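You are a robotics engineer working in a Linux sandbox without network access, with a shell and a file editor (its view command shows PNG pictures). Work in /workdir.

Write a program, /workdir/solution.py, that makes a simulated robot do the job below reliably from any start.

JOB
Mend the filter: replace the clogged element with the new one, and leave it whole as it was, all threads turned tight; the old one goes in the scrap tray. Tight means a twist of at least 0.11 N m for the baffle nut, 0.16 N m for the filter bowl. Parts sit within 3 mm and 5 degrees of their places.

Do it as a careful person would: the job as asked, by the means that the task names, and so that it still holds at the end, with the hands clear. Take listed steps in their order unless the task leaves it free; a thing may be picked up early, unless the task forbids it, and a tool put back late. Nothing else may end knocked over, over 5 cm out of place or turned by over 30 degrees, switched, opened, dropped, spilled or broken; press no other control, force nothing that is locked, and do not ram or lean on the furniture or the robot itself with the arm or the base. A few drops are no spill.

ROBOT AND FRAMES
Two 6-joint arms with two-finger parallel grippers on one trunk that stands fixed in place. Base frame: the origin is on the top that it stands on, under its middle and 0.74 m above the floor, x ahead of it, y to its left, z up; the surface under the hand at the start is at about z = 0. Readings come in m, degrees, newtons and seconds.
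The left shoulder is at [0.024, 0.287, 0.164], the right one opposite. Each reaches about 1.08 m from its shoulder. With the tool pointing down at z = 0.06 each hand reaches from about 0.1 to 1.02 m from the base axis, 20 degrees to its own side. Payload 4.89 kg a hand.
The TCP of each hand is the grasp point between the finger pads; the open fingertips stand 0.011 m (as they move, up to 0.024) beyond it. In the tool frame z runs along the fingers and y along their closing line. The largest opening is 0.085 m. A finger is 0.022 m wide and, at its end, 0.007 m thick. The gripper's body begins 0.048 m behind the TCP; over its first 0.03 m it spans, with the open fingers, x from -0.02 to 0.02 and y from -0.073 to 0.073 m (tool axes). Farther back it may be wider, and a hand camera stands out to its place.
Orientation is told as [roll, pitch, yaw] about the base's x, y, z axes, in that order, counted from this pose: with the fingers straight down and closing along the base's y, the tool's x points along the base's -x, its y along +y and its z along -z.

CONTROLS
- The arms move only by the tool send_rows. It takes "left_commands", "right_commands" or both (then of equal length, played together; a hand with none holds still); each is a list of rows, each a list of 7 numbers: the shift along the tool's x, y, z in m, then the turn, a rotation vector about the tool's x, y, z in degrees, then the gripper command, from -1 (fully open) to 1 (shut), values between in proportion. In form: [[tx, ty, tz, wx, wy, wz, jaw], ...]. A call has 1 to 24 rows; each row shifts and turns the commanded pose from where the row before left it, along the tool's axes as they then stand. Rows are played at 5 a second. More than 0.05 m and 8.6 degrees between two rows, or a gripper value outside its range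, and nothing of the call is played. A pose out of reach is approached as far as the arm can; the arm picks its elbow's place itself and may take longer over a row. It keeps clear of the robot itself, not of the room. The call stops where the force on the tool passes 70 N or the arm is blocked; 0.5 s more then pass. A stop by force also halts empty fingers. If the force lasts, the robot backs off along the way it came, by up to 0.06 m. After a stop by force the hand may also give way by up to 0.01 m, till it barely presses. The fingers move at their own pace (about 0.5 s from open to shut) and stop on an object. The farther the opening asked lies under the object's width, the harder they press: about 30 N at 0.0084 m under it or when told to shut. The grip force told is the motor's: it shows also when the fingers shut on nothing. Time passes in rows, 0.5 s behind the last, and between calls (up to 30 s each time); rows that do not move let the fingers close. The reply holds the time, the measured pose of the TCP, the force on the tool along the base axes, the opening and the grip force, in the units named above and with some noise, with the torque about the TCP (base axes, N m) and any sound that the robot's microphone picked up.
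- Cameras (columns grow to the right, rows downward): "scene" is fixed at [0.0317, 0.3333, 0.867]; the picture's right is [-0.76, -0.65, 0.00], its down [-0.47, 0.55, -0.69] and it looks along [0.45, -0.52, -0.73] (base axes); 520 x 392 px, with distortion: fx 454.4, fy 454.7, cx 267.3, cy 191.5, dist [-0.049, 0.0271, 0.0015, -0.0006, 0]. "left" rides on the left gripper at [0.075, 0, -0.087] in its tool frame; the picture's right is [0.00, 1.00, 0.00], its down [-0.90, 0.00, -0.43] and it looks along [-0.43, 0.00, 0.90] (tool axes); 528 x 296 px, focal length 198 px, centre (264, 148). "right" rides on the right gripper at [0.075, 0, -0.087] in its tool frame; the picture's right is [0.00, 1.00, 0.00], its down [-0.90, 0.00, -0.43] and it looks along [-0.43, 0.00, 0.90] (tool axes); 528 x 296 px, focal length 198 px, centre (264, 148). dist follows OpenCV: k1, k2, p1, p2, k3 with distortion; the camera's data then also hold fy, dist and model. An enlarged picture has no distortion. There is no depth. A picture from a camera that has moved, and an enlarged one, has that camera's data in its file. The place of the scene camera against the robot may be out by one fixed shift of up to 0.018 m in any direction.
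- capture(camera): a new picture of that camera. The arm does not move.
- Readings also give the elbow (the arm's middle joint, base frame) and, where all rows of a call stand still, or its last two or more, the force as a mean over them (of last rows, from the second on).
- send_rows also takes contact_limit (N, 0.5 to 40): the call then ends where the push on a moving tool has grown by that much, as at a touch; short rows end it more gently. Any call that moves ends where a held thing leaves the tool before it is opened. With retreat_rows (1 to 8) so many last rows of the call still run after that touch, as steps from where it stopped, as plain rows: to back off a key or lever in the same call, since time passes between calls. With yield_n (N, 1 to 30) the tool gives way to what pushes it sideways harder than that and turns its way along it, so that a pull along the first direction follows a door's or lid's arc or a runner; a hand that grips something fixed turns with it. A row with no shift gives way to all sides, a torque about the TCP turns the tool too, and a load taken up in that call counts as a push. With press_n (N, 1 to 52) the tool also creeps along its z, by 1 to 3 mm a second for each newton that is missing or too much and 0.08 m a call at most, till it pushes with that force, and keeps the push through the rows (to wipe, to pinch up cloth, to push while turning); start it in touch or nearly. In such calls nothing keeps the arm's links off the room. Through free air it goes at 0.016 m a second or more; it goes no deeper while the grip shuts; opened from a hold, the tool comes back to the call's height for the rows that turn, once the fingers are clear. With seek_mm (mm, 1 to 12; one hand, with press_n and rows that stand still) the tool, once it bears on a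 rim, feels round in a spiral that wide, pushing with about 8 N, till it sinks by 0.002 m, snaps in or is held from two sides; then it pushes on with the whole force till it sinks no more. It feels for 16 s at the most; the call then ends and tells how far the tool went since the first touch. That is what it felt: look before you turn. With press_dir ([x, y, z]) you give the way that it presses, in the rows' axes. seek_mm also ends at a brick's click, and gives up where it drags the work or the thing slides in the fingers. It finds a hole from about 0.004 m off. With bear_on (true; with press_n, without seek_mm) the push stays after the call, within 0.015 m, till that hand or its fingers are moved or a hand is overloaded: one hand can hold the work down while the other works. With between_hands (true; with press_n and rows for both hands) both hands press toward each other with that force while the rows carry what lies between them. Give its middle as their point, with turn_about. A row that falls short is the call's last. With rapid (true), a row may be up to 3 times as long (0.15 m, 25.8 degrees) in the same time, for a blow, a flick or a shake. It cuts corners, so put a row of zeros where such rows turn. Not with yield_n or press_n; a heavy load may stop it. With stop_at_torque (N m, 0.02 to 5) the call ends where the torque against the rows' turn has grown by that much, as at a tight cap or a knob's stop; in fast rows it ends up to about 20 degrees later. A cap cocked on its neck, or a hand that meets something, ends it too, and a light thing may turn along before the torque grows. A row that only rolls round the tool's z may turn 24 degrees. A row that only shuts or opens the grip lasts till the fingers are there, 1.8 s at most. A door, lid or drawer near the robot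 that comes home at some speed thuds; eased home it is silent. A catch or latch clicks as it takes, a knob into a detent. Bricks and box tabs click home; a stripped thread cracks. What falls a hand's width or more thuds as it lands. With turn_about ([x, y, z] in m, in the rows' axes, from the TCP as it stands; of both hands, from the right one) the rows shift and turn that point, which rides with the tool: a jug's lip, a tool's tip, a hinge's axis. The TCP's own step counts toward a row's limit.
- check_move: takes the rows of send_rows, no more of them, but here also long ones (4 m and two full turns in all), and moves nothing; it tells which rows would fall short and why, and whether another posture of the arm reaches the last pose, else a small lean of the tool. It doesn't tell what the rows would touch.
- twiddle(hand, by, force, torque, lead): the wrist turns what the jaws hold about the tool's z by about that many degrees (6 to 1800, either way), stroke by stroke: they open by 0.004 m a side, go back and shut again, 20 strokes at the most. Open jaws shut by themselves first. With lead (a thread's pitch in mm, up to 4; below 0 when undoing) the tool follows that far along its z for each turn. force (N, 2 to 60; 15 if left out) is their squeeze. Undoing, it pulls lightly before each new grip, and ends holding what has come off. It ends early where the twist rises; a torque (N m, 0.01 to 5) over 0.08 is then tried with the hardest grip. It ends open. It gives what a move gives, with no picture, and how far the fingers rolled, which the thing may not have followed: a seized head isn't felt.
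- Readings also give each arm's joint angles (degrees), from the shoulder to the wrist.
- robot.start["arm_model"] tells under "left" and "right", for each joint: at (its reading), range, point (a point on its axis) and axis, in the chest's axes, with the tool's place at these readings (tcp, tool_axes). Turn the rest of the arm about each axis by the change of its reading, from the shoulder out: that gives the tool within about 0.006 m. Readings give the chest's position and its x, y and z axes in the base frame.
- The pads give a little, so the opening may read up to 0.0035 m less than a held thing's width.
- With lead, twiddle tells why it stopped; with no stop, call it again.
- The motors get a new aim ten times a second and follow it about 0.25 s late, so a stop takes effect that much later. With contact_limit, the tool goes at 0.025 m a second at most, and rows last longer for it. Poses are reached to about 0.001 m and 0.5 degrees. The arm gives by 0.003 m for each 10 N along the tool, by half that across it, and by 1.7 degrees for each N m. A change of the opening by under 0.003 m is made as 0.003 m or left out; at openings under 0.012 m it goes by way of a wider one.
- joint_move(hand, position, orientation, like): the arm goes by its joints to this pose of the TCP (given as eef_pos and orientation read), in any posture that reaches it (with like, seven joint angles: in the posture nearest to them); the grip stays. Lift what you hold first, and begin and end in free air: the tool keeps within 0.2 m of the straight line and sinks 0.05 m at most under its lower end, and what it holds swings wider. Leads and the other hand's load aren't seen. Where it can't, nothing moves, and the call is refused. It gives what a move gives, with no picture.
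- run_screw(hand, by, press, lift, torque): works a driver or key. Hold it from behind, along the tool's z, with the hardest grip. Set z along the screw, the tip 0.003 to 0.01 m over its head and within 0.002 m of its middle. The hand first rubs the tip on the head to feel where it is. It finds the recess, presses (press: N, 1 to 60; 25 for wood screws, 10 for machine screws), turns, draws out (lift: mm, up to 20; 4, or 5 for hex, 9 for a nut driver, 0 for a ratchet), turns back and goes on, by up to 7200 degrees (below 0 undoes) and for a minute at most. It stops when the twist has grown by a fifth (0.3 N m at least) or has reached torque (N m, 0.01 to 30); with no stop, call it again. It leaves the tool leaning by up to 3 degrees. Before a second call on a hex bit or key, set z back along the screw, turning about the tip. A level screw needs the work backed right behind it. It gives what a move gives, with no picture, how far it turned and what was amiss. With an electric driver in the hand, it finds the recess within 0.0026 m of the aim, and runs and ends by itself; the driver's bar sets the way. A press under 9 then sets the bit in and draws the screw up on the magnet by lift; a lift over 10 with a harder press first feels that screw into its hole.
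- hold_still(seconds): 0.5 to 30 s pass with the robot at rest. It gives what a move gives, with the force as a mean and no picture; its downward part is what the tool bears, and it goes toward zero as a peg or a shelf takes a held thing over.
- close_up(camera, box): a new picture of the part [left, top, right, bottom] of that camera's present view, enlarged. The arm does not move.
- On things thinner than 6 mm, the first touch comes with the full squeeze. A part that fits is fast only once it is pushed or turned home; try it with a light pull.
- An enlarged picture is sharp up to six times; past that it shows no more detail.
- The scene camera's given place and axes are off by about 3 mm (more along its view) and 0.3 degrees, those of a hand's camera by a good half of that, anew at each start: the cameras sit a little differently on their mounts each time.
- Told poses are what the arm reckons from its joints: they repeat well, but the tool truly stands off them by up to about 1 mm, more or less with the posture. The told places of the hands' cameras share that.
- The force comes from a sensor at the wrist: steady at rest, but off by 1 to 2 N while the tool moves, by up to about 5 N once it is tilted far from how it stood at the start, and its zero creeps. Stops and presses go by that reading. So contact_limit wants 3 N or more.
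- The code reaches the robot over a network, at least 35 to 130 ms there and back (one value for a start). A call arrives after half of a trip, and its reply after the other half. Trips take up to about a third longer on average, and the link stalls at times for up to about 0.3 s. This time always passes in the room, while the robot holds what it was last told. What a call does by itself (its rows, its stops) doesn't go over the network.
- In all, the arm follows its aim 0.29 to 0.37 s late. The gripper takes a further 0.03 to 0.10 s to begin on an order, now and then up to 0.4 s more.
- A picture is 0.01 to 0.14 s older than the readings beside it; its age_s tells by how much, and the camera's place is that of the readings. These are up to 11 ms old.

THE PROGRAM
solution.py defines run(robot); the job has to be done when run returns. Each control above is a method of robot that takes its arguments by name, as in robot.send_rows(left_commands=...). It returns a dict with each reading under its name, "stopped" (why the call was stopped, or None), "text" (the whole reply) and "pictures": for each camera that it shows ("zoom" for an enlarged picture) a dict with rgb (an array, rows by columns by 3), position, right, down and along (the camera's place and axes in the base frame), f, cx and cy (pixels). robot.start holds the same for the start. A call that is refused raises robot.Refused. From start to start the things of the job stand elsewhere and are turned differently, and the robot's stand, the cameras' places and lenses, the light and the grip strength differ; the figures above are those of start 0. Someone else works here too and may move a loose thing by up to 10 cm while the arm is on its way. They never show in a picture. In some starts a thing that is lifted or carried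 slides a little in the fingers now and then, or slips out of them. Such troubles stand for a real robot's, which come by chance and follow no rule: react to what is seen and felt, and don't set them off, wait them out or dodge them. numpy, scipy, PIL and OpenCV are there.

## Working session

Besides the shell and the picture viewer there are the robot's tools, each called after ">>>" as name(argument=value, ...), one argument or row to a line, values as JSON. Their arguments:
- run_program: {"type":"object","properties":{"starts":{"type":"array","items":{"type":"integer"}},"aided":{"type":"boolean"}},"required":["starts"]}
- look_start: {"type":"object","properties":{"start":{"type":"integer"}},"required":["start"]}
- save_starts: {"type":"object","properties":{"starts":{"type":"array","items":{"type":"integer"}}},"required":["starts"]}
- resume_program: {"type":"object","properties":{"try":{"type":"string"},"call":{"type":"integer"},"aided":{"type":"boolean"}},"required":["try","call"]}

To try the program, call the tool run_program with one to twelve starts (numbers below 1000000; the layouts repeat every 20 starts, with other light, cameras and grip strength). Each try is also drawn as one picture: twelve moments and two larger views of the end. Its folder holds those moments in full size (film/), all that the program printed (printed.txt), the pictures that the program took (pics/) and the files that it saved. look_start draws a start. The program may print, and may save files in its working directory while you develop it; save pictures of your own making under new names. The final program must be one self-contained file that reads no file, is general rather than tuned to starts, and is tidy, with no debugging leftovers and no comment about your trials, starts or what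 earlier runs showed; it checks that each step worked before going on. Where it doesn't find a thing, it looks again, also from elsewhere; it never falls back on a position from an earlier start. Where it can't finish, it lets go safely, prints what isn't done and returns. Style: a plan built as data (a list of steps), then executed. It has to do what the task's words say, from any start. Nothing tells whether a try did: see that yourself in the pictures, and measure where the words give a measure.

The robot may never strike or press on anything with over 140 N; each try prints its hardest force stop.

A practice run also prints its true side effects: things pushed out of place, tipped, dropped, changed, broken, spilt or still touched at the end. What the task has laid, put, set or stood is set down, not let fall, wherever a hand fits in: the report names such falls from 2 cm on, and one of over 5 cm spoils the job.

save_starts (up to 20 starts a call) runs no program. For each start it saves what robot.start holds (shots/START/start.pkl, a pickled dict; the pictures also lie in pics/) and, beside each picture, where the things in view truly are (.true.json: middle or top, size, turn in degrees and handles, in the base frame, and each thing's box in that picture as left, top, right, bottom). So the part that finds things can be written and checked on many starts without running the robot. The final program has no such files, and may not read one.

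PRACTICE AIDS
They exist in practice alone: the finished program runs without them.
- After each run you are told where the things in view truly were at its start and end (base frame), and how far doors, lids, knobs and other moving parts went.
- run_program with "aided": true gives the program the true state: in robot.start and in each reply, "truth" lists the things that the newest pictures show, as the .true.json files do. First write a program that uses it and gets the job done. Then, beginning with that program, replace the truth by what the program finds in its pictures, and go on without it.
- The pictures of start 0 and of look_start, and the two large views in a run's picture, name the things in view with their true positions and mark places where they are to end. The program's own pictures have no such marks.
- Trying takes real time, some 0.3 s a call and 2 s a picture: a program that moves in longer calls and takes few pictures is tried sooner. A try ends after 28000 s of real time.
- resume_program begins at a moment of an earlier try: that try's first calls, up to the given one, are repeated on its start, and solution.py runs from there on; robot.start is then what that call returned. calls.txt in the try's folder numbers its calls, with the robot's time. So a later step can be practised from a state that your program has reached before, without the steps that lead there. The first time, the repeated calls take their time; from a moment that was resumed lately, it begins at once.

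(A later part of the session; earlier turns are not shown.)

```bash
cd /workdir/dev; cat p_view.py p_table.py
```

```text
# ---------------------------------------------------------------- pictures

def sample(image, pixels):
    """Values of an image at (column, row) places of any array shape."""
    flat = pixels.reshape(-1, 2).astype(np.float32)
    padded = np.pad(flat, ((0, 1000 - len(flat) % 1000), (0, 0))).reshape(-1, 1000, 2) - 0.5
    values = cv2.remap(image, padded, None, cv2.INTER_LINEAR, borderMode=cv2.BORDER_REPLICATE)
    return values.reshape(-1, *image.shape[2:])[:len(flat)].reshape(pixels.shape[:-1] + image.shape[2:])


def contrast(change):
    """Size of a relative change of red, green and blue, with hue counting double."""
    red, green, blue = np.moveaxis(change, -1, 0)
    return np.sqrt(green ** 2 + 4 * (red - green) ** 2 + 4 * (blue - green) ** 2)


def fingertip(opening):
    """How far the fingers reach beyond the TCP."""
    return 0.024 - 0.013 * (opening / WIDEST) ** 3


class Camera:
    """Where the hand camera sits in the tool frame, and the hue that the bare table has in it."""

    def __init__(self, place, axes):
        self.told_place, self.told_axes = place, axes
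        self.table_hue = None
        self.correct(np.zeros(6))

    def correct(self, error):
        self.error = error.copy()
        self.place = self.told_place + self.told_axes @ error[:3]
        self.axes = self.told_axes @ turned(error[3:])


class View:
    """A picture of the hand camera, with the pose of the hand that took it."""

    def __init__(self, picture, camera, pose, opening):
        self.camera, self.tcp, self.tool, self.opening = camera, pose[:3], axes_of(pose), opening
        self.focal, self.centre = picture["f"], np.array([picture["cx"], picture["cy"]], float)
        self.rgb = cv2.GaussianBlur(np.asarray(picture["rgb"], np.float32), (0, 0), 0.7)
        self.size = np.array(self.rgb.shape[1::-1])
        red, green, blue = np.moveaxis(np.log(cv2.GaussianBlur(self.rgb, (0, 0), 0.7) + 8), 2, 0)
        self.tones = np.dstack([red - green, blue - green, green])

    @property
    def eye(self):
        return self.tcp + self.tool @ self.camera.place

    @property
    def axes(self):
        return self.tool @ self.camera.axes

    def project(self, points):
        local = (points - self.eye) @ self.axes
        return self.centre + self.focal * local[..., :2] / np.maximum(local[..., 2:], 1e-3)

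    def within(self, pixels):
        return ((pixels > 3) & (pixels < self.size - 3)).all(axis=-1)

    def shows(self, points, behind_too=False):
        """Which points are in the picture and not covered by the hand (or backed by it)."""
        clear = self.within(self.project(points))
        eye, ray = self.camera.place, (points - self.eye) @ self.tool
        for x in (0.012, 0.0, -0.012):
            share = (x - eye[0]) / np.minimum(ray[..., 0], -1e-6)
            beside = np.abs(eye[1] + share * ray[..., 1]) - self.opening / 2
            z = eye[2] + share * ray[..., 2]
            tip = fingertip(self.opening) + 0.002 - 0.8 * np.maximum(beside - 0.012, 0)
            clear &= ~(((share < 1) | behind_too) & ((z < -0.04) | ((beside > -0.0005) & (z < tip))))
        return clear

    def mask(self, colour):
        """1 where the picture has this colour, taken against the bare table."""
        hue = self.tones[..., :2] - self.camera.table_hue
        table = np.linalg.norm(hue, axis=2) < 0.05
        light = self.tones[..., 2] - np.median(self.tones[..., 2][table] if table.sum() > 500 else self.tones[..., 2])
        low, high = np.array(colour).T
        tones = np.dstack([hue, light])
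        glare = (self.rgb.max(axis=2) > 245) & (high[2] > 0.8)
        return (((tones > low) & (tones < high)).all(axis=2) | glare).astype(np.float32)

    def edges_across(self, points, normals, offsets):
        """Strength of the edge at these offsets (m) along the normals."""
        depth = (points - self.eye) @ self.axes[:, 2:]
        flat = (normals @ self.axes)[:, :2]
        length = np.linalg.norm(flat, axis=1, keepdims=True)
        way = (flat / length)[:, None]
        pixels = self.project(points)[:, None] + way * (self.focal / depth / length * offsets)[..., None]
        along = way[..., ::-1] * [1, -1]
        ahead, behind = (sample(self.rgb, pixels + side * way + along) + sample(self.rgb, pixels + side * way - along)
                         for side in (1, -1))
        return contrast((ahead - behind) / (ahead.mean(axis=1, keepdims=True) + 30))

    def edge_points(self, part, middle, axis):
        points, normals = part.shape.outline(middle, axis, self.eye)
        keep = self.shows(points, behind_too=part.dark)
        return points[keep], normals[keep]


def fit(part, middle, axis, views, loose, reach=0.002, camera=None):
    """Pull a part's outline onto the edges in the views. `loose` tells how far the pose may be out
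    (x, y, z in m, two tilts in radians); a camera, if given, has its place on the hand corrected too.
    Gives the middle, the axis, and the share of the outline that lies on an edge."""
    spread = np.array([*loose, *([0.002] * 3 + [0.003] * 3 if camera else [])]) + 1e-9
    moved = np.concatenate([np.zeros(5), camera.error if camera else []])
    for window in reach * np.array([1, 1, 0.7, 0.5, 0.35, 0.25, 0, 0]):
        rows, gaps, weights = [], [], []
        for view in views:
            points, normals = view.edge_points(part, middle, axis)
            if len(points) < 20:
                continue
            width = max(window, 0.0005, 1.5 * np.linalg.norm(middle - view.eye) / view.focal)
            offsets = np.linspace(-1.5 * width, 1.5 * width, 31)
            strength = view.edges_across(points, normals, offsets)
            before, peak, after = strength[:, :-2], strength[:, 1:-1], strength[:, 2:]
            merit = np.sqrt(peak) * np.exp(-0.5 * (offsets[1:-1] / width) ** 2) * ((peak >= before) & (peak > after))
            best = (np.arange(len(points)), merit.argmax(axis=1))
            nudge = (after - before)[best] / np.maximum((4 * peak - 2 * before - 2 * after)[best], 1e-6)
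            gap = offsets[1:-1][best[1]] + nudge.clip(-0.5, 0.5) * (offsets[1] - offsets[0])
            clarity = (merit[best] > 0) * np.clip(peak[best] / 0.08 - 0.5, 0, 1)
            columns = [normals, np.cross(points - middle, normals) @ frame_about(axis)[:, :2]]
            if camera:
                columns += [-normals @ view.axes, -np.cross(points - view.eye, normals) @ view.axes]
            rows.append(np.hstack(columns) * spread / 0.001)
            gaps.append(gap / 0.001)
            weights.append(clarity / (1 + (gap / (0.6 * width)) ** 2) ** 2)
        if not rows:
            return middle, axis, 0.0
        rows, gaps, weights = np.vstack(rows), np.concatenate(gaps), np.concatenate(weights)
        step = spread * np.linalg.solve((rows.T * weights) @ rows + np.eye(len(spread)),
                                        (rows.T * weights) @ gaps - moved / spread)
        moved += step
        middle, axis = middle + step[:3], turned(frame_about(axis)[:, :2] @ step[3:5]) @ axis
        if camera:
            camera.correct(moved[5:])
    return middle, axis, weights.mean()


def match(part, views, poses, shifts, loose, tries=1, grain=0.002):
    """Try the poses (middle, axis) at all shifts, and fit the likeliest few.
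    Gives the best middle and axis, and how well its edges and colour agree with the views (0 to 1)."""
    slopes, masks = [], []
    for view in views:
        blur = max(grain / 2 * view.focal / np.linalg.norm(poses[0][0] - view.eye), 0.7)
        tones = cv2.GaussianBlur(np.log(view.rgb + 15), (0, 0), blur)
        slopes.append([3 * blur * np.gradient(tones, axis=k) for k in (1, 0)])
        masks.append(cv2.GaussianBlur(view.mask(part.colour), (0, 0), blur))

    def colour_agrees(middle, axis, shifts):
        points = part.shape.surface(middle, axis)[::11]
        hits = np.hstack([sample(mask, view.project(points[view.shows(points)] + shifts[:, None]))
                          for view, mask in zip(views, masks)])
        return np.minimum(1.0, 0.1 + 3 * hits.sum(axis=1) / max(hits.shape[1], 1))

    ranking = []
    for middle, axis in poses:
        edges = []
        for view, (by_column, by_row) in zip(views, slopes):
            points, normals = (values[::2] for values in view.edge_points(part, middle, axis))
            if len(points) >= 10:
                way, pixels = unit((normals @ view.axes)[:, :2]), view.project(points + shifts[:, None])
                slope = sample(by_column, pixels) * way[:, :1] + sample(by_row, pixels) * way[:, 1:]
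                edges.append(np.tanh(contrast(slope) / 0.25))
        if edges:
            scores = np.hstack(edges).mean(axis=1) * colour_agrees(middle, axis, shifts)
            ranking.append((scores.max(), middle + shifts[scores.argmax()], axis))
    results = [(*poses[0], 0.0)]
    for _, middle, axis in sorted(ranking, key=lambda entry: -entry[0])[:tries]:
        middle, axis, support = fit(part, middle, axis, views, loose, grain)
        if support > 0 and middle[2] > part.shape.depth_below(axis) - 0.004:
            results.append((middle, axis, support * colour_agrees(middle, axis, np.zeros((1, 3)))[0]))
    return max(results, key=lambda result: result[2])


def window_heading(views, middle):
    """Heading of the windows of the upright guard, which repeat every 60 degrees."""
    total = 0
    for view in views:
        x, y, _ = view.eye - middle
        headings = np.degrees(np.arctan2(y, x)) + np.arange(-29.5, 30)
        wall = raised(middle, 0.008) + [GUARD.radius * direction(90, heading) for heading in headings]
        total += (1 - sample(view.mask(BLUE), view.project(wall))) @ np.exp(6j * np.radians(headings))
    return np.degrees(np.angle(total)) / 6


# ---------------------------------------------------------------- the table

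class Table:
    """The table top as cells, each with the most that can stand on it by what has been seen past it."""

    CELL = 0.005
    CORNER = np.array([0.0, -0.6])
    TALL, UNSEEN = 0.2, 0.28

    def __init__(self):
        self.cells = grid(np.arange(125), np.arange(241), [0]).reshape(125, 241, 3) * self.CELL
        self.cells[..., :2] += self.CORNER
        self.heights = np.full(self.cells.shape[:2], self.UNSEEN)

    def index(self, points):
        steps = np.round((points[..., :2] - self.CORNER) / self.CELL).astype(int)
        return tuple(np.moveaxis(steps.clip(0, np.array(self.heights.shape) - 1), -1, 0))

    def learn(self, view):
        bare, red = (cv2.erode(view.mask(colour), np.ones((3, 3), np.uint8)) for colour in (BARE, RED))
        for z in np.arange(0, self.UNSEEN, 0.01):
            unknown = self.heights > z
            pixels = view.project(self.cells[unknown] + z * UP)
            free = view.within(pixels) & (sample(bare if z < TRAY_RIM else bare + red, pixels) > 0.9)
            self.heights[unknown] = np.where(free, z, self.heights[unknown])

    def block(self, place):
        """Note that something may lie at a place."""
        self.heights[apart(self.cells, place) < 0.02] = TRAY_RIM

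    def without(self, points):
        """The heights, less a thing that is known by its own shape."""
        covered = np.zeros_like(self.heights)
        covered[self.index(points)] = 1
        return self.heights * (self.grown(covered, 0.01) == 0)

    def share(self, views, colour, z):
        """For each cell, the share of the views that show this colour at height z."""
        points = self.cells + z * UP
        seen = [view.shows(points) for view in views]
        hits = [sample(view.mask(colour), view.project(points)) * shown for view, shown in zip(views, seen)]
        return sum(hits) / np.maximum(sum(seen), min(len(views), 2))

    def around(self, values, inner, outer):
        """For each cell, the mean of the values in a ring about it."""
        ticks = np.arange(-20, 21) * self.CELL
        distance = np.hypot(ticks[:, None], ticks)
        ring = (distance >= inner) & (distance <= outer)
        return cv2.filter2D(values.astype(np.float32), -1, ring / ring.sum())

    def likely_places(self, part, views, levels, weights=1.0):
        """(promise, middle) of the blobs of the part's colour and size, the likeliest first.
        Those count most that have bare table about them, and that stand where nothing stood before."""
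        radius, reach = part.shape.radius, np.hypot(part.shape.radius, part.shape.height / 2)
        weights = weights * (self.grown(self.heights, 0.01) < self.TALL) * np.where(self.heights < levels[0], 1, 0.3)
        shares = [self.share(views, part.colour, z) for z in levels]
        blobs = [self.around(share ** 2 * weights, 0, radius + 0.002) for share in shares]
        best = ndimage.gaussian_filter(np.max(blobs, axis=0), 1)
        peaks = (best == ndimage.maximum_filter(best, 2 * int(radius / self.CELL) + 1)) & (best > 0.015)
        places = self.cells[peaks] + np.array(levels)[np.argmax(blobs, axis=0)[peaks], None] * UP
        alone = 1 - self.around(shares[0], reach + 0.003, reach + 0.015)
        ground = self.share(views, BARE, 0.0) + self.share(views, RED, TRAY_FLOOR)
        promise = best * alone ** 2 * (0.2 + self.around(ground, reach + 0.005, reach + 0.025))
        return sorted(zip(promise[peaks], places), key=lambda entry: -entry[0])

    def find_tray(self, views):
        """The corners of the tray's rim, or None."""
        red = ndimage.binary_fill_holes(self.share(views, RED, TRAY_RIM - 0.004) > 0.55)
        labels, count = ndimage.label(red)
        for label in 1 + np.argsort(-ndimage.sum(red, labels, range(1, count + 1))):
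            box = cv2.minAreaRect(self.cells[labels == label][:, :2].astype(np.float32))
            if 0.08 < min(box[1]) < 0.12 and 0.11 < max(box[1]) < 0.15:
                return cv2.boxPoints(box)
        return None

    def grown(self, heights, margin):
        size = 2 * round(margin / self.CELL) + 1
        return cv2.dilate(heights, cv2.getStructuringElement(cv2.MORPH_ELLIPSE, (size, size)))

    def crowding(self, heights, points):
        """For each row of points, how many lie in or close to something that stands on the table."""
        total = 0
        for margin, weight in ((0.0, 1.0), (0.005, 0.4), (0.015, 0.1), (0.03, 0.02)):
            under = self.grown(heights, margin)[self.index(points)]
            inside = (under > 0) * np.clip((under - points[..., 2]) / 0.008 + 0.5, 0, 1)
            total += weight * (inside.sum(axis=-1) + 10 * inside.max(axis=-1))
        return total

    def room(self, taken):
        """For each cell, the distance to the nearest of the taken ones."""
        return ndimage.distance_transform_edt(~taken) * self.CELL
```

```bash
cd /workdir/dev; cat p_hand.py
```

```text
# ---------------------------------------------------------------- the hand

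PAD = 0.013     # how far the middle of the closed pads lies beyond the TCP
SHOULDERS = {"left": np.array([0.06, 0.42, 0.0]), "right": np.array([0.06, -0.42, 0.0])}
BODY = np.vstack([
    grid([0.06, 0.088], [-0.022, 0, 0.022], [-0.07]),
    *([radius * direction(90, heading) - behind * UP for heading in range(0, 360, 20)]
      for radius, behind in ((0.045, 0.08), (0.06, 0.14), (0.07, 0.2), (0.07, 0.26), (0.07, 0.31)))])


def finger_points(opening):
    """Points on the outside of the fingers, in the tool frame."""
    half, tip = opening / 2, fingertip(opening)
    slices = [(0.011, [half - 0.004, half, half + 0.007], tip), (0.011, [half + 0.01], tip - 0.02),
              (0.011, [half + 0.02], -0.025), (0.02, [0.02, half + 0.03], -0.048)]
    return np.vstack([grid([-x, 0, x], [*ys, *-np.array(ys)], [z]) for x, ys, z in slices])


def alike(poses, pose):
    """How much each of the poses puts the fingers as the one does, from 0 to 1."""
    _, closing, along = np.abs(np.sum(axes_of(poses) * axes_of(pose), axis=1)).T
    return np.exp(-(apart(poses, pose) / 0.012) ** 2 - (1 - closing) / 0.06 - (1 - along) / 0.1)


class Hand:
    """One arm. `aim` is the pose that it was last told to take, `pose` the one that it reports."""

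    def __init__(self, robot, side):
        self.robot, self.side, self.jaw, self.sounds = robot, side, -1.0, ""
        self.read(robot.start)
        self.aim = self.pose
        picture, tool = robot.start["pictures"][side], axes_of(self.pose)
        self.lens = np.array([picture["f"], picture["cx"], picture["cy"]], float)
        self.frame = np.array(np.shape(picture["rgb"])[1::-1])
        axes = np.array([picture[name] for name in ("right", "down", "along")]).T
        self.camera = Camera((picture["position"] - self.pose[:3]) @ tool, tool.T @ axes)

    def read(self, reply):
        position, angles, joints, self.opening, self.squeeze = (
            reply[f"{self.side}_{name}"]
            for name in ("eef_pos", "orientation", "joint angles", "opening", "grasp_force"))
        self.pose = np.array([*position, *angles], float)
        wound = (joints[0] - joints[6]) * (1 if self.side == "right" else -1)
        self.pose[5] += 360 * round((wound - self.pose[5]) / 360)
        self.sounds += str(reply.get("heard", ""))
        return reply

    @property
    def holding(self):
        return self.jaw == 1 and self.opening > 0.018 and self.squeeze > 5

    def body(self, poses):
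        """For each pose, points on the gripper's body and camera, and under the wrist where that hangs low."""
        fingers = axes_of(poses)[..., 2]
        wrist = poses[:, :3] - 0.242 * fingers
        across = np.cross(UP, wrist - SHOULDERS[self.side])
        joint = wrist + 0.1 * unit(np.cross(across, fingers))
        under = joint[:, None] + grid(span(0.12, 0.03), span(0.12, 0.03), [-0.06])
        under[under[..., 2] > 0.15] += UP
        return np.concatenate([placed(BODY, poses), under], axis=1)

    def rows(self, poses, step, turn):
        way = spaced([self.aim, *poses], step, turn)
        axes = axes_of(way)
        return [[*map(float, [*(b - a)[:3] @ before, *Rotation.from_matrix(before.T @ after).as_rotvec(degrees=True)]),
                 self.jaw] for a, b, before, after in zip(way, way[1:], axes, axes[1:])]

    def send(self, rows, **options):
        return self.read(self.robot.send_rows(**{f"{self.side}_commands": rows}, **options))

    def stay(self, rows=1, **options):
        return self.send([[0.0] * 6 + [self.jaw]] * rows, **options)

    def can_reach(self, poses):
        rows = self.rows(poses, 0.5, 90)
        return not rows or "every row is in reach" in self.robot.check_move(**{f"{self.side}_commands": rows})["text"]

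    def move(self, *poses, step=0.04, **options):
        """Go through the poses. Tells whether the hand got to the last."""
        rows = self.rows(poses, step, 8)
        for first in range(0, len(rows), 24):
            reply = self.send(rows[first:first + 24], **options)
            if reply["stopped"] or "out of reach" in reply["text"]:
                self.aim = self.pose
                return False
        self.aim = poses[-1]
        return True

    def feel(self, z, force):
        """Go slowly up or down to a height. Tells whether something was in the way."""
        return not self.move(at_height(self.aim, z), step=0.003, contact_limit=force)

    def centre(self, pose):
        """Go to a pose, and work off what is left over sideways. A jog up or down frees the joints."""
        self.move(np.array([*self.aim[:2], *pose[2:]]) if apart(pose, self.pose) < 0.002 else pose)
        for jog in (0.001, -0.001, 0.001, -0.001):
            if apart(pose, self.pose) > 0.0004:
                self.move(self.aim + [*(pose - self.pose)[:2].clip(-0.002, 0.002), jog, 0, 0, 0])

    def open_to(self, width):
        self.jaw = max(1 - 2 * float(width) / WIDEST, -1.0)
        self.stay()

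    def shut(self):
        self.jaw = 1.0
        self.stay()

    def twiddle(self, by, **options):
        """Gives how far the fingers rolled, and why they stopped, if they did."""
        reply = self.read(self.robot.twiddle(hand=self.side, by=float(by), **options))
        self.aim = self.pose
        self.jaw = 1.0 if self.squeeze > 5 else max(1 - 2 * self.opening / WIDEST, -1.0)
        return abs(reply.get("fingers rolled", 0)), reply["stopped"] or ""

    def look(self, point=None, radius=0.0):
        """A view of everything, or an enlarged one of what lies within the radius of a point."""
        self.read(self.robot.hold_still(seconds=0.5))
        box = np.array([0, 0, *self.frame])
        if point is not None:
            local = ((point - self.pose[:3]) @ axes_of(self.pose) - self.camera.place) @ self.camera.axes
            scale = self.lens[0] / max(local[2], 0.01)
            half = self.frame / 2 * np.clip(2 * scale * radius / self.frame[1], 1 / 6, 1)
            middle = np.clip(self.lens[1:] + scale * local[:2], half, self.frame - half)
            box = np.round([*middle - half, *middle + half])
        picture = self.robot.close_up(camera=self.side, box=[int(edge) for edge in box])["pictures"]["zoom"]
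        return View(picture, self.camera, self.pose, self.opening)
```

```bash
cd /workdir/dev; sed -n 1,330p p_job.py
```

```text
# ---------------------------------------------------------------- the work

LOOKOUTS = [pose_of(position, yaw) for *position, yaw in (
    (0.40, -0.15, 0.38, 0), (0.33, -0.10, 0.30, 0), (0.21, -0.10, 0.30, 0), (0.24, -0.08, 0.30, 90),
    (0.22, 0.08, 0.30, 0), (0.24, 0.08, 0.30, -90), (0.33, 0.08, 0.30, 0))]
RESTS = {"left": pose_of((0.45, 0.47, 0.42)), "right": pose_of((0.45, -0.47, 0.42))}
SURE = 0.4          # agreement with the pictures from which a part counts as seen
CERTAIN = 0.45      # and from which there is no need to look further
MOST_LEAN = 45


class Job:
    def __init__(self, robot):
        self.hand, self.idle_hand = Hand(robot, "right"), Hand(robot, "left")
        self.table, self.parts = Table(), make_parts()
        self.filter = Part("filter", FILTER, BLUE, HEAD_TOP)
        self.tray, self.windows = None, 0.0
        self.false_leads = []                   # in this step: places where the part was sought in vain,
        self.balks = []                         # places where it could not be taken,
        self.goes = []                          # and poses that the hand has gone to
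        self.held, self.load = None, None       # the part in the hand; its middle and axis in the tool frame

    # ---- what is known

    def located(self, part):
        return part.middle is not None and self.tray is not None

    def on_stud(self, part):
        return part.middle is not None and part.upright and apart(part.middle, self.filter.middle) < 0.003

    def in_place(self, part):
        return self.on_stud(part) and abs(part.bottom - part.seat) < 0.002

    def fitted(self, part):
        return self.in_place(part) and part.tight

    def inside_tray(self, points):
        """How far points lie inside the tray's rim."""
        middle, sides = self.tray.mean(axis=0), np.diff(self.tray[:3], axis=0)
        return np.min(np.linalg.norm(sides, axis=1) / 2 - np.abs((points[..., :2] - middle) @ unit(sides).T), axis=-1)

    def scrapped(self, part):
        return (part.middle is not None and self.inside_tray(part.middle) > 0.012 and part.bottom < 0.01
                and (part.set_down or len(self.balks) > 3))

    def shifted(self, part):
        return part.set_down

    def set_aside(self, part):
        return (part.middle is not None and part.upright and part.bottom < 0.003
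                and apart(part.middle, self.filter.middle) > 0.09 and self.inside_tray(part.middle) < 0)

    def obstacles(self, but=None):
        """The height of what stands on each cell of the table, but for one part."""
        heights, cells = self.table.heights.copy(), self.table.cells
        if but and but.middle is not None and but.bottom < 0.01:
            heights = self.table.without(but.shape.surface(but.middle, but.axis))
        if self.tray is not None:
            heights[self.inside_tray(cells) > -0.003] = TRAY_RIM
            heights[self.inside_tray(cells) > 0.01] = TRAY_FLOOR
        if self.filter.middle is not None:
            off = apart(cells, self.filter.middle)
            heights = np.where(off < HEAD_REACH, np.minimum(heights, HEAD_TOP), heights)
            heights[off < 0.008] = STUD_TOP
        for part in self.parts.values():
            if part is not but and part.middle is not None:
                points = part.shape.surface(part.middle, part.axis)
                np.maximum.at(heights, self.table.index(points), points[:, 2])
        return heights

    # ---- getting about

    def fingers(self, opening):
        """Points on the fingers and on what they hold, in the tool frame."""
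        load = [self.held.shape.surface(*self.load)[::11]] if self.held else []
        return np.vstack([finger_points(opening), *load])

    def crowding(self, heights, poses, openings):
        """For each pose, how hard the hand is pressed for room there."""
        fingers = np.array([placed(self.fingers(opening), pose) for pose, opening in zip(poses, openings)])
        return self.table.crowding(heights, fingers) + self.table.crowding(heights, self.hand.body(poses))

    def ways_to(self, goal):
        """Ways across with the hand upright, with the turn before or after the crossing; the better first.
        A load is kept as low as what is under it allows, and rather goes round things than over them."""
        start, heights, fingers, ways = self.hand.aim, self.obstacles(self.held), self.fingers(self.hand.opening), []
        aside, level = 0.07 * unit(np.cross(UP, (goal - start)[:3])), min(start[2], goal[2])
        for yaw, bend in product((goal[5], start[5]), (0, -1, 1) if self.held else (0,)):
            crossing = [pose_of(place, yaw) for place in (start[:3], (start + goal)[:3] / 2 + bend * aside, goal[:3])]
            corners = [start, pose_of(start[:3], start[5]), *crossing, pose_of(goal[:3], goal[5]), goal]
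            way = spaced(corners, 0.02 if self.held else 0.04, 8)
            way[:, 2] = level if self.held else np.where(np.abs(way[:, 4]) < 5, np.maximum(way[:, 2], 0.2), level)
            points = np.concatenate([placed(fingers, way), self.hand.body(way)], axis=1)
            under = self.table.grown(heights, 0.02)[self.table.index(points)].clip(0.022, 0.14)
            need = way[:, 2] + np.maximum(np.max(under - points[..., 2], axis=1) + 0.018, 0)
            need[[0, -1]] = np.maximum(need[[0, -1]], [start[2], goal[2]])
            steps = np.abs(np.arange(len(way)) - np.arange(len(way))[:, None])
            way[:, 2] = np.max(need - 0.015 * np.maximum(steps - 1, 0), axis=1)
            crowding = self.crowding(heights, way, [self.hand.opening] * len(way)).max()
            ways.append((crowding + 3 * np.sum(way[:, 2] - level + 0.01), way))
        return [way for _, way in sorted(ways, key=lambda entry: entry[0])]

    def travel(self, goal, beyond=()):
        """Go to a pose if it, and the poses beyond it, can be reached. Tells whether they can."""
        for way in self.ways_to(goal):
            if self.hand.can_reach([*way[::len(way) // 16 + 1], goal, *beyond]):
                for poses, step in ((way[:1], 0.012), (way, 0.03), ([goal], 0.02)):
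                    arrived = self.hand.move(*poses, step=step if self.held else 0.045)
                    self.check_hold()
                    if not arrived:
                        raise Astray
                return True
        return False

    def approach(self, options, part, gap):
        """Of the (cost, pose, opening) options, take one in reach that is cheap, has room and hasn't been
        tried before, and stop over it."""
        costs, poses, openings = map(np.array, zip(*options))
        costs += self.crowding(self.obstacles(part), poses, openings) + sum(20 * alike(poses, go) for go in self.goes)
        for index in np.argsort(costs)[:80]:
            pose = poses[index]
            if self.travel(raised(pose, gap(pose)), [pose]):
                self.goes.append(pose.copy())
                return pose, openings[index]
        raise OutOfReach(f"the hand can't get there with the {part.name}")

    def rest(self, hand):
        upright = pose_of(raised(hand.aim, 0.06)[:3], hand.aim[5])
        hand.move(upright, at_height(upright, RESTS[hand.side][2]), RESTS[hand.side])

    # ---- finding things

    def look_from(self, poses, point=None, radius=0.0):
        return [self.hand.look(point, radius) for pose in poses if self.travel(pose)]

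    def survey(self, turn=0):
        """Look the table over, and note what is bare and where the tray is."""
        views = self.look_from([pose + [0, 0, 0, 0, 0, turn] for pose in LOOKOUTS])
        if not views:
            raise Trouble("the table can't be looked over")
        if self.hand.camera.table_hue is None:
            points = grid(np.arange(0.12, 0.35, 0.005), span(0.25, 0.005), [0.0])
            tones = [sample(view.tones, view.project(points[view.shows(points)])) for view in views]
            self.hand.camera.table_hue = np.median(np.vstack(tones), axis=0)[:2]
        for view in views:
            self.table.learn(view)
        tray = self.table.find_tray(views)
        self.tray = self.tray if tray is None else tray
        return views

    def find_filter(self, views):
        """Find the filter's axis. Views from all round it also show how the camera sits on the hand."""
        level, loose = HEAD_TOP + FILTER.height / 2, [0.003, 0.003, 0, 0, 0]
        shifts = grid(span(0.03, 0.003), span(0.03, 0.003), [0])
        found = [match(self.filter, views, [(at_height(place, level), UP)], shifts, loose)
                 for _, place in self.table.likely_places(self.parts["guard"], views, [0.065])[:4]]
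        middle, _, agreement = max(found, key=lambda result: result[2], default=(None, None, 0))
        if agreement < 0.25:
            return
        views = []
        for yaw in (0, 90, 180, -90):
            above = pose_of(at_height(middle, 0.16), self.hand.aim[5])
            if self.hand.move(at_height(above, self.hand.aim[2]), above, pose_of(above[:3], yaw)):
                views.append(self.hand.look(raised(middle, -0.01), 0.058))
        for reach in (0.006, 0.002):
            middle, _, agreement = fit(self.filter, middle, UP, views, loose, reach, self.hand.camera)
        if agreement > 0.55 and len(views) > 2:
            self.filter.middle = middle
            for part in self.parts.values():
                if part.name != "new element":
                    part.settle(at_height(middle, part.seat + part.shape.height / 2), UP)
            self.windows = window_heading(views, self.parts["guard"].middle)
        else:
            self.hand.camera.correct(np.zeros(6))

    def on_axis(self, part, views):
        """The best match of the part standing on the filter's axis; the guard is matched with the bowl in it."""
        shown = self.filter if part.snaps else part
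        seated = at_height(self.filter.middle, part.seat + shown.shape.height / 2)
        middle, axis, agreement = match(shown, views, [(seated, UP)], grid([0], [0], np.arange(0, 0.06, 0.001)),
                                        [0.0005, 0.0005, 0.002, 0, 0])
        return raised(middle, (part.shape.height - shown.shape.height) / 2), axis, agreement

    def at_rest(self, part, views, place):
        """The best match of the part standing or lying near a place."""
        shifts = grid(span(0.024, 0.003), span(0.024, 0.003), [0, 0.005])
        results = [self.on_axis(part, views)] if apart(place, self.filter.middle) < 0.04 else []
        for tilt in part.rests:
            lying = tilt % 180 > 0
            headings = range(0, 180 if part.reversible else 360, 15) if lying else [0]
            axes = [direction(tilt, heading) for heading in headings]
            poses = [(at_height(place, part.shape.depth_below(axis)), axis) for axis in axes]
            loose = [0.003, 0.003, 0.002, 0.03 * lying, 0.15 * lying]
            results.append(match(part, views, poses, shifts, loose, tries=2, grain=0.003))
        return max(results, key=lambda result: result[2])

    def anyhow(self, part, views, place):
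        """The best match of the part near a place at any height and tilt, as when it leans on something."""
        poses = [(place, direction(tilt, heading)) for tilt in range(0, 91 if part.reversible else 181, 15)
                 for heading in np.linspace(0, 360, int(1 + 20 * np.sin(np.radians(tilt))), endpoint=False)]
        shifts = grid(span(0.016, 0.004), span(0.016, 0.004), span(0.02, 0.005))
        middle, axis, _ = match(part, views, poses, shifts, [0.004] * 3 + [0.15] * 2, tries=6, grain=0.004)
        slides = span(0.036, 0.002)[:, None] * axis
        return match(part, views, [(middle, axis), (middle, -axis)], slides, [0.002] * 3 + [0.05] * 2, tries=2)

    def inspect(self, part, place):
        """The best match of the part near a place, seen enlarged from three sides."""
        stands = np.clip(place[:2] + [[0, -0.13], [-0.07, 0], [0, 0.13]], [0.21, -0.2], [0.35, 0.16])
        yaws = (0, 0, 0) if place[0] > 0.11 else (90, 180, -90)
        poses = [pose_of((*stand, 0.3), yaw) for stand, yaw in zip(stands, yaws)]
        views = self.look_from(poses, place, 0.04 + part.shape.height / 2)
        best = self.at_rest(part, views, place)
        if best[2] < CERTAIN + 0.1:
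            middle, axis, agreement = self.anyhow(part, views, place)
            best = max(best, (middle, axis, agreement - 0.08), key=lambda result: result[2])
        return best

    def plausible(self, part, place):
        """A weight for a place. Parts seldom stray far from the filter, or lie where they were sought in vain
        or where another was put down."""
        others = [other.middle for other in self.parts.values() if other is not part and other.set_down]
        misses = sum(apart(place, other) < 0.02 for other in self.false_leads + others if other is not None)
        return 0.3 ** misses / (1 + (apart(place, self.filter.middle) / 0.25) ** 6)

    def suspects(self, part, views):
        """The few places at which the views seem to show the part, the likeliest first."""
        weights = np.where(apart(self.table.cells, self.filter.middle) < HEAD_REACH, 0.3, 1)
        blobs = self.table.likely_places(part, views, [0.9 * part.shape.radius, 0.7 * part.shape.height], weights)
        blobs = [(promise * self.plausible(part, place), place) for promise, place in blobs]
        scores = [(promise * self.at_rest(part, views, place)[2] ** 3, place)
                  for promise, place in sorted(blobs, key=lambda entry: -entry[0])[:6]]
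        scores.append((max(0.17 * self.on_axis(part, views)[2] ** 3, 0.005), self.filter.middle))
        return [place for _, place in sorted(scores, key=lambda entry: -entry[0])[:3]]

    def search(self, part, views):
        """Inspect the places where the views seem to show the part. It can't be inside something tall."""
        best = (None, UP, SURE)
        for place in self.suspects(part, views):
            if best[2] < CERTAIN:
                seen = self.inspect(part, place)
                if seen[2] > SURE and self.table.heights[self.table.index(seen[0])] < self.table.TALL:
                    best = max(best, seen, key=lambda result: result[2])
                else:
                    self.false_leads.append(place)
        middle, axis, _ = best
        part.settle(middle, -axis if part.snaps and axis @ part.axis < 0 else axis)

    def find(self, part):
        """Look the table over for the part, with the hand turned anew each time. It may have fallen into the guard."""
        guard = self.parts["guard"]
        for turn in (0, 45, -45, 0, 20):
            self.hand.open_to(part.opening)
            self.search(part, self.survey(turn))
            guard_stands = part is not guard and guard.set_down and guard.middle is not None
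            if guard_stands and (turn == 45 if part.middle is None else apart(part.middle, guard.middle) < 0.02):
                self.table.block(guard.middle)
                self.shift(guard)
            elif part.middle is not None:
                return
        raise Trouble(f"the {part.name} is nowhere to be seen")

    def confirm(self, part):
        """Check from close by that the part is still there, and correct its place."""
        view = self.hand.look(part.middle, 0.015 + np.hypot(part.shape.radius, part.shape.height / 2))
        if self.on_stud(part):
            middle, axis, agreement = self.on_axis(part, [view])
        else:
            middle, axis, agreement = match(
                part, [view], [(part.middle, part.axis)], grid(span(0.008, 0.002), span(0.008, 0.002), [0]),
                [0.003, 0.003, 0, 0, 0.1 * (45 < tilt_of(part.axis) < 135)])
        if agreement < SURE - 0.05:
            self.false_leads.append(part.middle)
            raise Astray
        part.settle(middle, axis)

    # ---- taking a part

    def check_hold(self):
        if self.held and not self.hand.holding:
            self.held = None
            raise Astray

    def carried(self, pose):
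        """The middle and the axis of the held part with the hand in this pose."""
        return placed(self.load[0][None], pose)[0], axes_of(pose) @ self.load[1]

    def measure_load(self):
        """See how the part lies between the pads. Tells whether that could be made out."""
        part, tool = self.held, axes_of(self.hand.pose)
        view = self.hand.look(self.carried(self.hand.pose)[0], 0.012 + max(part.shape.radius, part.shape.height / 2))
        self.check_hold()
        middle, axis = self.carried(self.hand.pose)
        best = match(part, [view], [(middle, axis)], grid(span(0.003, 0.001), span(0.002, 0.001), [0]) @ tool.T,
                     [0.002, 0.002, 0.0003, 0.002, 0.002])
        if best[2] < 0.6:
            poses = [(middle, turned(tool[:, 1] * np.radians(angle)) @ axis) for angle in span(24, 3)]
            shifts = grid(span(0.008, 0.001), [0], np.arange(-0.006, 0.021, 0.002)) @ tool.T
            slid = match(part, [view], poses, shifts, [0.002] * 3 + [0.05] * 2, tries=3)
            best = slid if slid[2] > best[2] + 0.15 else best
        if best[2] > SURE:
            self.load = ((best[0] - self.hand.pose[:3]) @ tool, best[1] @ tool)
        return best[2] > SURE

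    def held_square(self):
        """Whether the part sits along the fingers and in the middle of the pads."""
        part, seen = self.held, self.measure_load()
        middle, axis = self.load
        return (seen and abs(middle[0]) < (0.0013 if part.pitch else 0.0025) and axis[2] < -0.9
                and abs(middle[2] - (PAD + part.hold - part.shape.height / 2)) < 0.004
                and abs(axis[0]) * part.shape.height < 0.003)

    def grips(self, part):
        """(cost, pose, opening) of the ways to take the part. The nearer the fingers point along its axis, the
        cheaper. A lying part may also be taken off its middle, or by its ends."""
        tilt, heading = tilt_of(part.axis), np.degrees(np.arctan2(part.axis[1], part.axis[0]))
        height, lying = part.shape.height, MOST_LEAN < tilt < 180 - MOST_LEAN
        yaws = span(180, 15) if part.upright or tilt > 170 else heading + span(180, 180)
        leans = [*span(MOST_LEAN, 15), *([tilt, -tilt] if 0 < tilt < MOST_LEAN else [])]
        shifts = [0, -0.25 * height, 0.2 * height] if lying else [(part.hold - height / 2) * (tilt < 90)]
        ways = [(yaw, lean, shift, part.opening) for yaw in yaws for lean in leans for shift in shifts]
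        if lying and not part.pitch:
            ways += [(heading + turn, lean, 0, height + SLACK) for turn in (-90, 90) for lean in span(MOST_LEAN, 45)]
        for yaw, lean, shift, opening in [(0, 0, shifts[0], part.opening)] if self.on_stud(part) else ways:
            pad = part.middle + shift * part.axis
            fingers = axes_of(pose_of(pad, yaw, lean))[:, 2]
            lowest = part.bottom + 0.0045 + 0.011 * (abs(fingers[2]) + np.hypot(fingers[0], fingers[1]))
            along = abs(fingers @ part.axis) if part.reversible else -fingers @ part.axis
            askew = np.degrees(np.arccos(min(along, 1)))
```

```bash
cd /workdir/dev; sed -n '331,$p' p_job.py
```

```text
            cost = 0.15 * askew + 0.01 * abs(lean) + 0.002 * abs(yaw) + 200 * abs(shift) * lying
            yield cost, pose_of(at_height(pad, max(pad[2], lowest)) - PAD * fingers, yaw, lean), opening

    def over(self, part, pose):
        """How far over a pose the open fingers are clear of the part."""
        return part.top + 0.02 - placed(finger_points(part.opening), pose)[:, 2].min()

    def nudge(self, part):
        """Push the part a little way into the open with the shut fingers."""
        surface, heights, options = part.shape.surface(part.middle, part.axis), self.obstacles(part), []
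        for heading in span(150, 30):
            way = direction(90, heading)
            ahead = self.table.crowding(heights, surface[::23] + 0.025 * way)
            for z in np.linspace(part.bottom + 0.006, part.top - 0.008, 4):
                back = np.max((part.middle - surface[surface[:, 2] > z - 0.003]) @ way)
                tip = at_height(part.middle - (back + 0.015) * way, z)
                options.append((0.3 * ahead + 50 * z, pose_of(raised(tip, fingertip(0)), heading), 0.0))
        pose, _ = self.approach(options, part, lambda pose: self.over(part, pose) + 0.01)
        self.hand.shut()
        above = self.hand.aim
        if not self.hand.feel(pose[2], 6):
            self.hand.move(pose + [*0.03 * direction(90, pose[5]), 0, 0, 0], step=0.002, contact_limit=8)
        self.hand.move(at_height(pose, self.hand.aim[2]), above, step=0.01)

    def close_on(self, part):
        """Go down round the part and shut the fingers. Tells whether they hold it, and it alone."""
        pose, opening = self.approach(self.grips(part), part, lambda grip: self.over(part, grip))
        self.hand.open_to(opening)
        for looks in range(5):
            before = part.middle
            if not self.in_place(part):
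                self.confirm(part)
            pose[:2] += (part.middle - before)[:2]
            self.hand.centre(raised(pose, self.over(part, pose)))
            if looks and apart(part.middle, before) < 0.001:
                break
        else:
            return False
        if self.hand.feel(pose[2], 6):
            return False
        self.hand.centre(pose)
        self.hand.shut()
        return self.hand.holding and self.hand.opening < opening - SLACK + 0.001

    def pick_up(self, part):
        """Take the part and lift it free. If that fails twice where it lies, shift it."""
        if self.held:
            return
        balked = sum(apart(place, part.middle) < 0.01 for place in self.balks)
        self.balks.append(part.middle)
        if balked % 3 == 2 and not self.on_stud(part):
            self.nudge(part)
            raise Astray
        if not self.close_on(part):
            self.draw_back(part)
            raise Astray
        self.held, part.tight, part.set_down, tool = part, False, False, axes_of(self.hand.pose)
        self.load = ((part.middle - self.hand.pose[:3]) @ tool * [1, 0, 1], part.axis @ tool)
        if part.pitch and self.on_stud(part):
            self.unscrew(part)
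        elif self.hand.feel(self.hand.aim[2] + 0.015, 35 if part.snaps else 15):
            self.check_hold()
            self.draw_back(part)
            raise Astray
        part.middle, self.balks = None, []

    def unscrew(self, part):
        """Turn the held part off its thread, until it follows a light pull."""
        to_go = 360 * part.turns + 45
        for _ in range(8):
            start = pose_of(at_height(self.filter.middle, self.hand.pose[2]), self.hand.pose[5])
            if not self.hand.feel(start[2] + 0.006, 8):
                return self.check_hold()
            self.check_hold()
            self.hand.move(start, step=0.003)
            rolled, _ = self.hand.twiddle(-np.clip(to_go, 240, 1800), force=30, lead=-1000 * part.pitch)
            to_go -= rolled
            if not self.hand.holding:
                self.hand.centre(pose_of(at_height(self.filter.middle, self.hand.pose[2]), self.hand.pose[5]))
                self.hand.shut()
        raise Trouble(f"the {part.name} doesn't come off")

    # ---- putting a part down

    def draw_back(self, part):
        """Open the hand and draw it up off the part."""
        self.held = None
        self.hand.open_to(max(part.opening, self.hand.opening + SLACK * self.hand.holding))
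        self.hand.move(raised(self.hand.aim, max(self.over(part, self.hand.aim), 0.02)), step=0.015)

    def set_downs(self, spots, floor):
        """(cost, pose, opening) of the ways to put the held part on the (cost, spot) options, as upright as the
        hand can. Where that isn't upright, there has to be room for the leaning grip that comes next."""
        middle, axis = self.load
        axis = -axis if self.held.reversible and axis[2] > 0 else axis
        askew = np.degrees(np.arctan2(axis[0], -axis[2])) * (abs(axis[1]) < 0.7)
        rest = next(rest for rest in self.held.rests + (180,) if abs(askew) - rest < MOST_LEAN + 25)
        lean = np.clip(askew - np.sign(askew) * rest, -MOST_LEAN, MOST_LEAN) * (abs(askew) > 5)
        costs, poses, regrips = [], [], []
        for yaw in span(180, 30):
            pose = pose_of((0, 0, 0), yaw, lean)
            lowest = placed(self.fingers(self.hand.opening), pose)[:, 2].min()
            x, y, _ = axes_of(pose) @ axis
            for cost, spot in spots:
                costs.append(cost + 0.002 * abs(yaw))
                poses.append(pose_of(at_height(spot - self.carried(pose)[0], floor - lowest), yaw, lean))
                regrips.append(pose_of(at_height(spot, 0.03), np.degrees(np.arctan2(y, x)), MOST_LEAN))
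        if rest > 0 or abs(axis[1]) > 0.7:
            costs = costs + 0.5 * self.table.crowding(self.obstacles(self.held), self.hand.body(np.array(regrips)))
        return [(cost, pose, self.hand.opening + SLACK) for cost, pose in zip(costs, poses)]

    def lower(self, pose, leeway=0.015):
        """Lower the held part till it bears, and leave it there. Tells whether it came down where it should."""
        part, clear = self.held, self.hand.aim
        touched = self.hand.feel(pose[2] - leeway, 4)
        self.check_hold()
        if not touched or self.hand.pose[2] > pose[2] + leeway:
            self.hand.move(clear, step=0.012)
            self.check_hold()
            return False
        middle, axis = self.carried(self.hand.pose)
        if abs(axis[2]) > 0.87:
            floor = TRAY_FLOOR * (self.inside_tray(middle) > 0)
            middle, axis = at_height(middle, floor + part.shape.height / 2), UP * np.sign(axis[2])
        part.settle(middle, axis)
        part.set_down = True
        self.draw_back(part)
        self.confirm(part)
        return True

    def free_spots(self):
        """(cost, spot) of the roomiest places in easy reach, near the filter but away from tall things."""
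        heights, cells = self.obstacles(self.held), self.table.cells
        room = self.table.room(heights > 0) - self.held.shape.radius
        headroom = self.table.room(heights > self.table.TALL)
        from_filter = apart(cells, self.filter.middle)
        from_arms = np.minimum(*(apart(cells, shoulder) for shoulder in SHOULDERS.values()))
        cost = (60 * np.maximum(0.042 - room, 0) + 15 * np.maximum(0.15 - headroom, 0)
                + 30 * np.maximum(0.35 - from_arms, 0) + 1.5 * (from_filter + apart(cells, self.hand.aim)))
        cost[(room < 0.01) | (from_filter < 0.11) | (np.abs(cells[..., 1]) > 0.28)] = np.inf
        spots = []
        while len(spots) < 6 and np.isfinite(cost.min()):
            spots.append((cost.min(), cells[np.unravel_index(cost.argmin(), cost.shape)]))
            cost[apart(cells, spots[-1][1]) < 0.04] = np.inf
        if not spots:
            raise Trouble(f"there is no room for the {self.held.name}")
        return spots

    def park(self):
        """Stand the held part on a free spot of the table."""
        for leeway in (0.015, 0.015, 0.05):
            self.measure_load()
            pose, _ = self.approach(self.set_downs(self.free_spots(), 0.0), self.held, lambda _: leeway + 0.015)
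            if self.lower(pose, leeway):
                return
            self.table.block(pose)

    def slide_on(self, part):
        """Lower the held part over the stud till it bears. Tells whether it got as far as it should."""
        above = self.hand.aim
        bears = part.seat + part.pitch * part.turns + self.load[0][2] + part.shape.height / 2
        for depth in (0.008, -0.006):
            self.hand.centre(at_height(above, self.hand.aim[2]))
            touched = self.hand.feel(bears + depth, 4)
            if touched and self.hand.holding and self.hand.pose[2] > bears + 0.004 and not part.pitch:
                self.hand.stay(4, press_n=5, seek_mm=2)
                self.hand.aim = self.hand.pose
                touched = self.hand.feel(bears + depth, 4)
            self.check_hold()
            if touched:
                break
        if touched and abs(self.hand.pose[2] - bears) < 0.004 and (not part.pitch or self.held_square()):
            return True
        self.hand.move(above, step=0.006)
        self.check_hold()
        return False

    def tighten(self, part):
        """Turn the part down its thread. Tells whether the twist was reached, and not before the thread's end."""
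        turned_by, full = 0, 360 * part.turns
        for _ in range(8):
            rolled, stop = self.hand.twiddle(np.clip(full + 540 - turned_by, 90, 1800), force=15,
                                             lead=1000 * part.pitch, torque=part.torque)
            turned_by += rolled
            if "torque asked for" in stop or turned_by > full + 500:
                break
        return "torque asked for" in stop and turned_by > full - 240

    def snap_home(self, part):
        """Push the guard's rim down with a fingertip on each side of the bowl, and listen for the snap."""
        width = 2 * BOWL.radius + 0.002
        rim = pose_of(at_height(self.filter.middle, part.top + fingertip(width)), self.hand.aim[5])
        self.hand.open_to(width)
        self.hand.centre(raised(rim, 0.015))
        self.hand.move(raised(rim, -0.01), step=0.002, contact_limit=25)
        self.draw_back(part)
        part.tight = self.hand.sounds.rfind("snap") > self.hand.sounds.rfind("pop")
        return part.tight

    def take_back(self, part):
        """The guard's ends look alike. If it doesn't snap home it is upside down, and is set aside as such."""
        self.pick_up(part)
        self.load = (self.load[0], -self.load[1])
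        self.park()

    def yaw_as_it_was(self, part):
        """The yaw of the hand at which the held part looks as it did at the start."""
        if not part.snaps:
            return 0.0
        middle, _ = self.carried(self.hand.pose)
        heading = window_heading([self.hand.look(middle, 0.04)], middle)
        return (self.hand.pose[5] + self.windows - heading + 30) % 60 - 30

    # ---- the steps

    def look_round(self, part):
        self.rest(self.idle_hand)
        for turn in (0, 45, -45):
            views = self.survey(turn)
            if self.filter.middle is None:
                self.find_filter(views)
            if self.filter.middle is not None and self.tray is not None:
                return self.search(part, views)
        raise Trouble("the filter or the scrap tray is nowhere to be seen")

    def take_off(self, part):
        self.pick_up(part)
        self.park()

    def scrap(self, part):
        self.pick_up(part)
        self.measure_load()
        if abs(self.load[1][2]) < 0.9:
            return self.park()
        middle = at_height(self.tray.mean(axis=0), 0.0)
        spots = [(20 * apart(spot, middle), spot) for spot in middle + grid(span(0.03, 0.015), span(0.03, 0.015), [0])
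                 if self.inside_tray(spot) > 0.03]
        pose, _ = self.approach(self.set_downs(spots, TRAY_FLOOR), part, lambda _: 0.045)
        view = self.hand.look()
        floor = at_height(pose, TRAY_FLOOR)[:3] + [0.028 * direction(90, heading) for heading in range(0, 360, 10)]
        red = sample(view.mask(RED), view.project(floor[view.shows(floor, behind_too=True)]))
        if red.sum() < 0.6 * len(red) or not self.lower(pose):
            self.park()
            self.survey()

    def put_on(self, part):
        self.pick_up(part)
        if not self.held_square():
            return self.park()
        stack = self.obstacles(part)[apart(self.table.cells, self.filter.middle) < 0.02].max()
        yaw = self.yaw_as_it_was(part)
        offset = self.carried(pose_of((0, 0, 0), yaw))[0]
        height = stack + 0.018 + part.shape.height / 2 - offset[2]
        above = at_height(self.filter.middle if part.pitch else self.filter.middle - offset, height)
        if not self.travel(pose_of(above, yaw)):
            raise Trouble("the filter is out of reach")
        if not (self.held_square() and self.slide_on(part)):
            return self.park()
        part.tight = self.tighten(part) if part.pitch else True
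        part.settle(at_height(self.filter.middle, part.seat + part.shape.height / 2), UP)
        self.draw_back(part)
        if part.snaps and not any(self.snap_home(part) for _ in range(3)):
            return self.take_back(part)
        self.confirm(part)

    def change_hands(self):
        self.rest(self.hand)
        self.hand, self.idle_hand = self.idle_hand, self.hand

    def shift(self, part):
        """Put a part down somewhere else."""
        part.set_down = False
        self.carry_out(Job.take_off, Job.shifted, part)

    def fetch(self, part):
        """Have the left hand bring back a part that lies beyond the right one's reach."""
        self.change_hands()
        part.middle = None
        self.shift(part)
        self.change_hands()

    def carry_out(self, action, goal, part):
        """Work at a step until its goal holds, finding the part anew whenever it has gone astray."""
        self.false_leads, self.balks, self.goes = [], [], []
        for _ in range(24):
            try:
                if part.middle is None and not self.held and self.filter.middle is not None:
                    self.find(part)
                if not self.held and goal(self, part):
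                    return
                action(self, part)
            except Astray:
                part.middle = None
            except OutOfReach:
                if self.held or self.hand.side == "left":
                    raise
                self.fetch(part)
        raise Trouble(f"it keeps going wrong with the {part.name}")

    def clear_away(self):
        """Put down whatever is still held, and raise the hand."""
        try:
            if self.held:
                self.park()
        except (Trouble, Astray, self.hand.robot.Refused):
            pass
        if self.hand.holding:
            self.hand.feel(0.0, 4)
        self.hand.open_to(min(self.hand.opening + 0.02, WIDEST))
        self.hand.move(at_height(self.hand.aim, max(self.hand.aim[2], 0.3)))


PLAN = [
    ("find the filter, the scrap tray and the new element", Job.look_round, Job.located, "new element"),
    ("lift the guard off", Job.take_off, Job.set_aside, "guard"),
    ("unscrew the bowl", Job.take_off, Job.set_aside, "bowl"),
    ("unscrew the baffle nut", Job.take_off, Job.set_aside, "nut"),
    ("put the clogged element in the scrap tray", Job.scrap, Job.scrapped, "old element"),
    ("fit the new element", Job.put_on, Job.fitted, "new element"),
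    ("screw the baffle nut on tight", Job.put_on, Job.fitted, "nut"),
    ("screw the bowl on tight", Job.put_on, Job.fitted, "bowl"),
    ("put the guard back", Job.put_on, Job.fitted, "guard"),
]


def run(robot):
    job, steps = Job(robot), list(PLAN)
    try:
        while steps:
            _, action, goal, name = steps[0]
            job.carry_out(action, goal, job.parts[name])
            steps.pop(0)
        print("The filter is mended.")
    except (Trouble, robot.Refused) as reason:
        print(f"Stopped: {reason}. Not done: {'; '.join(step[0] for step in steps)}.")
    finally:
        job.clear_away()
```

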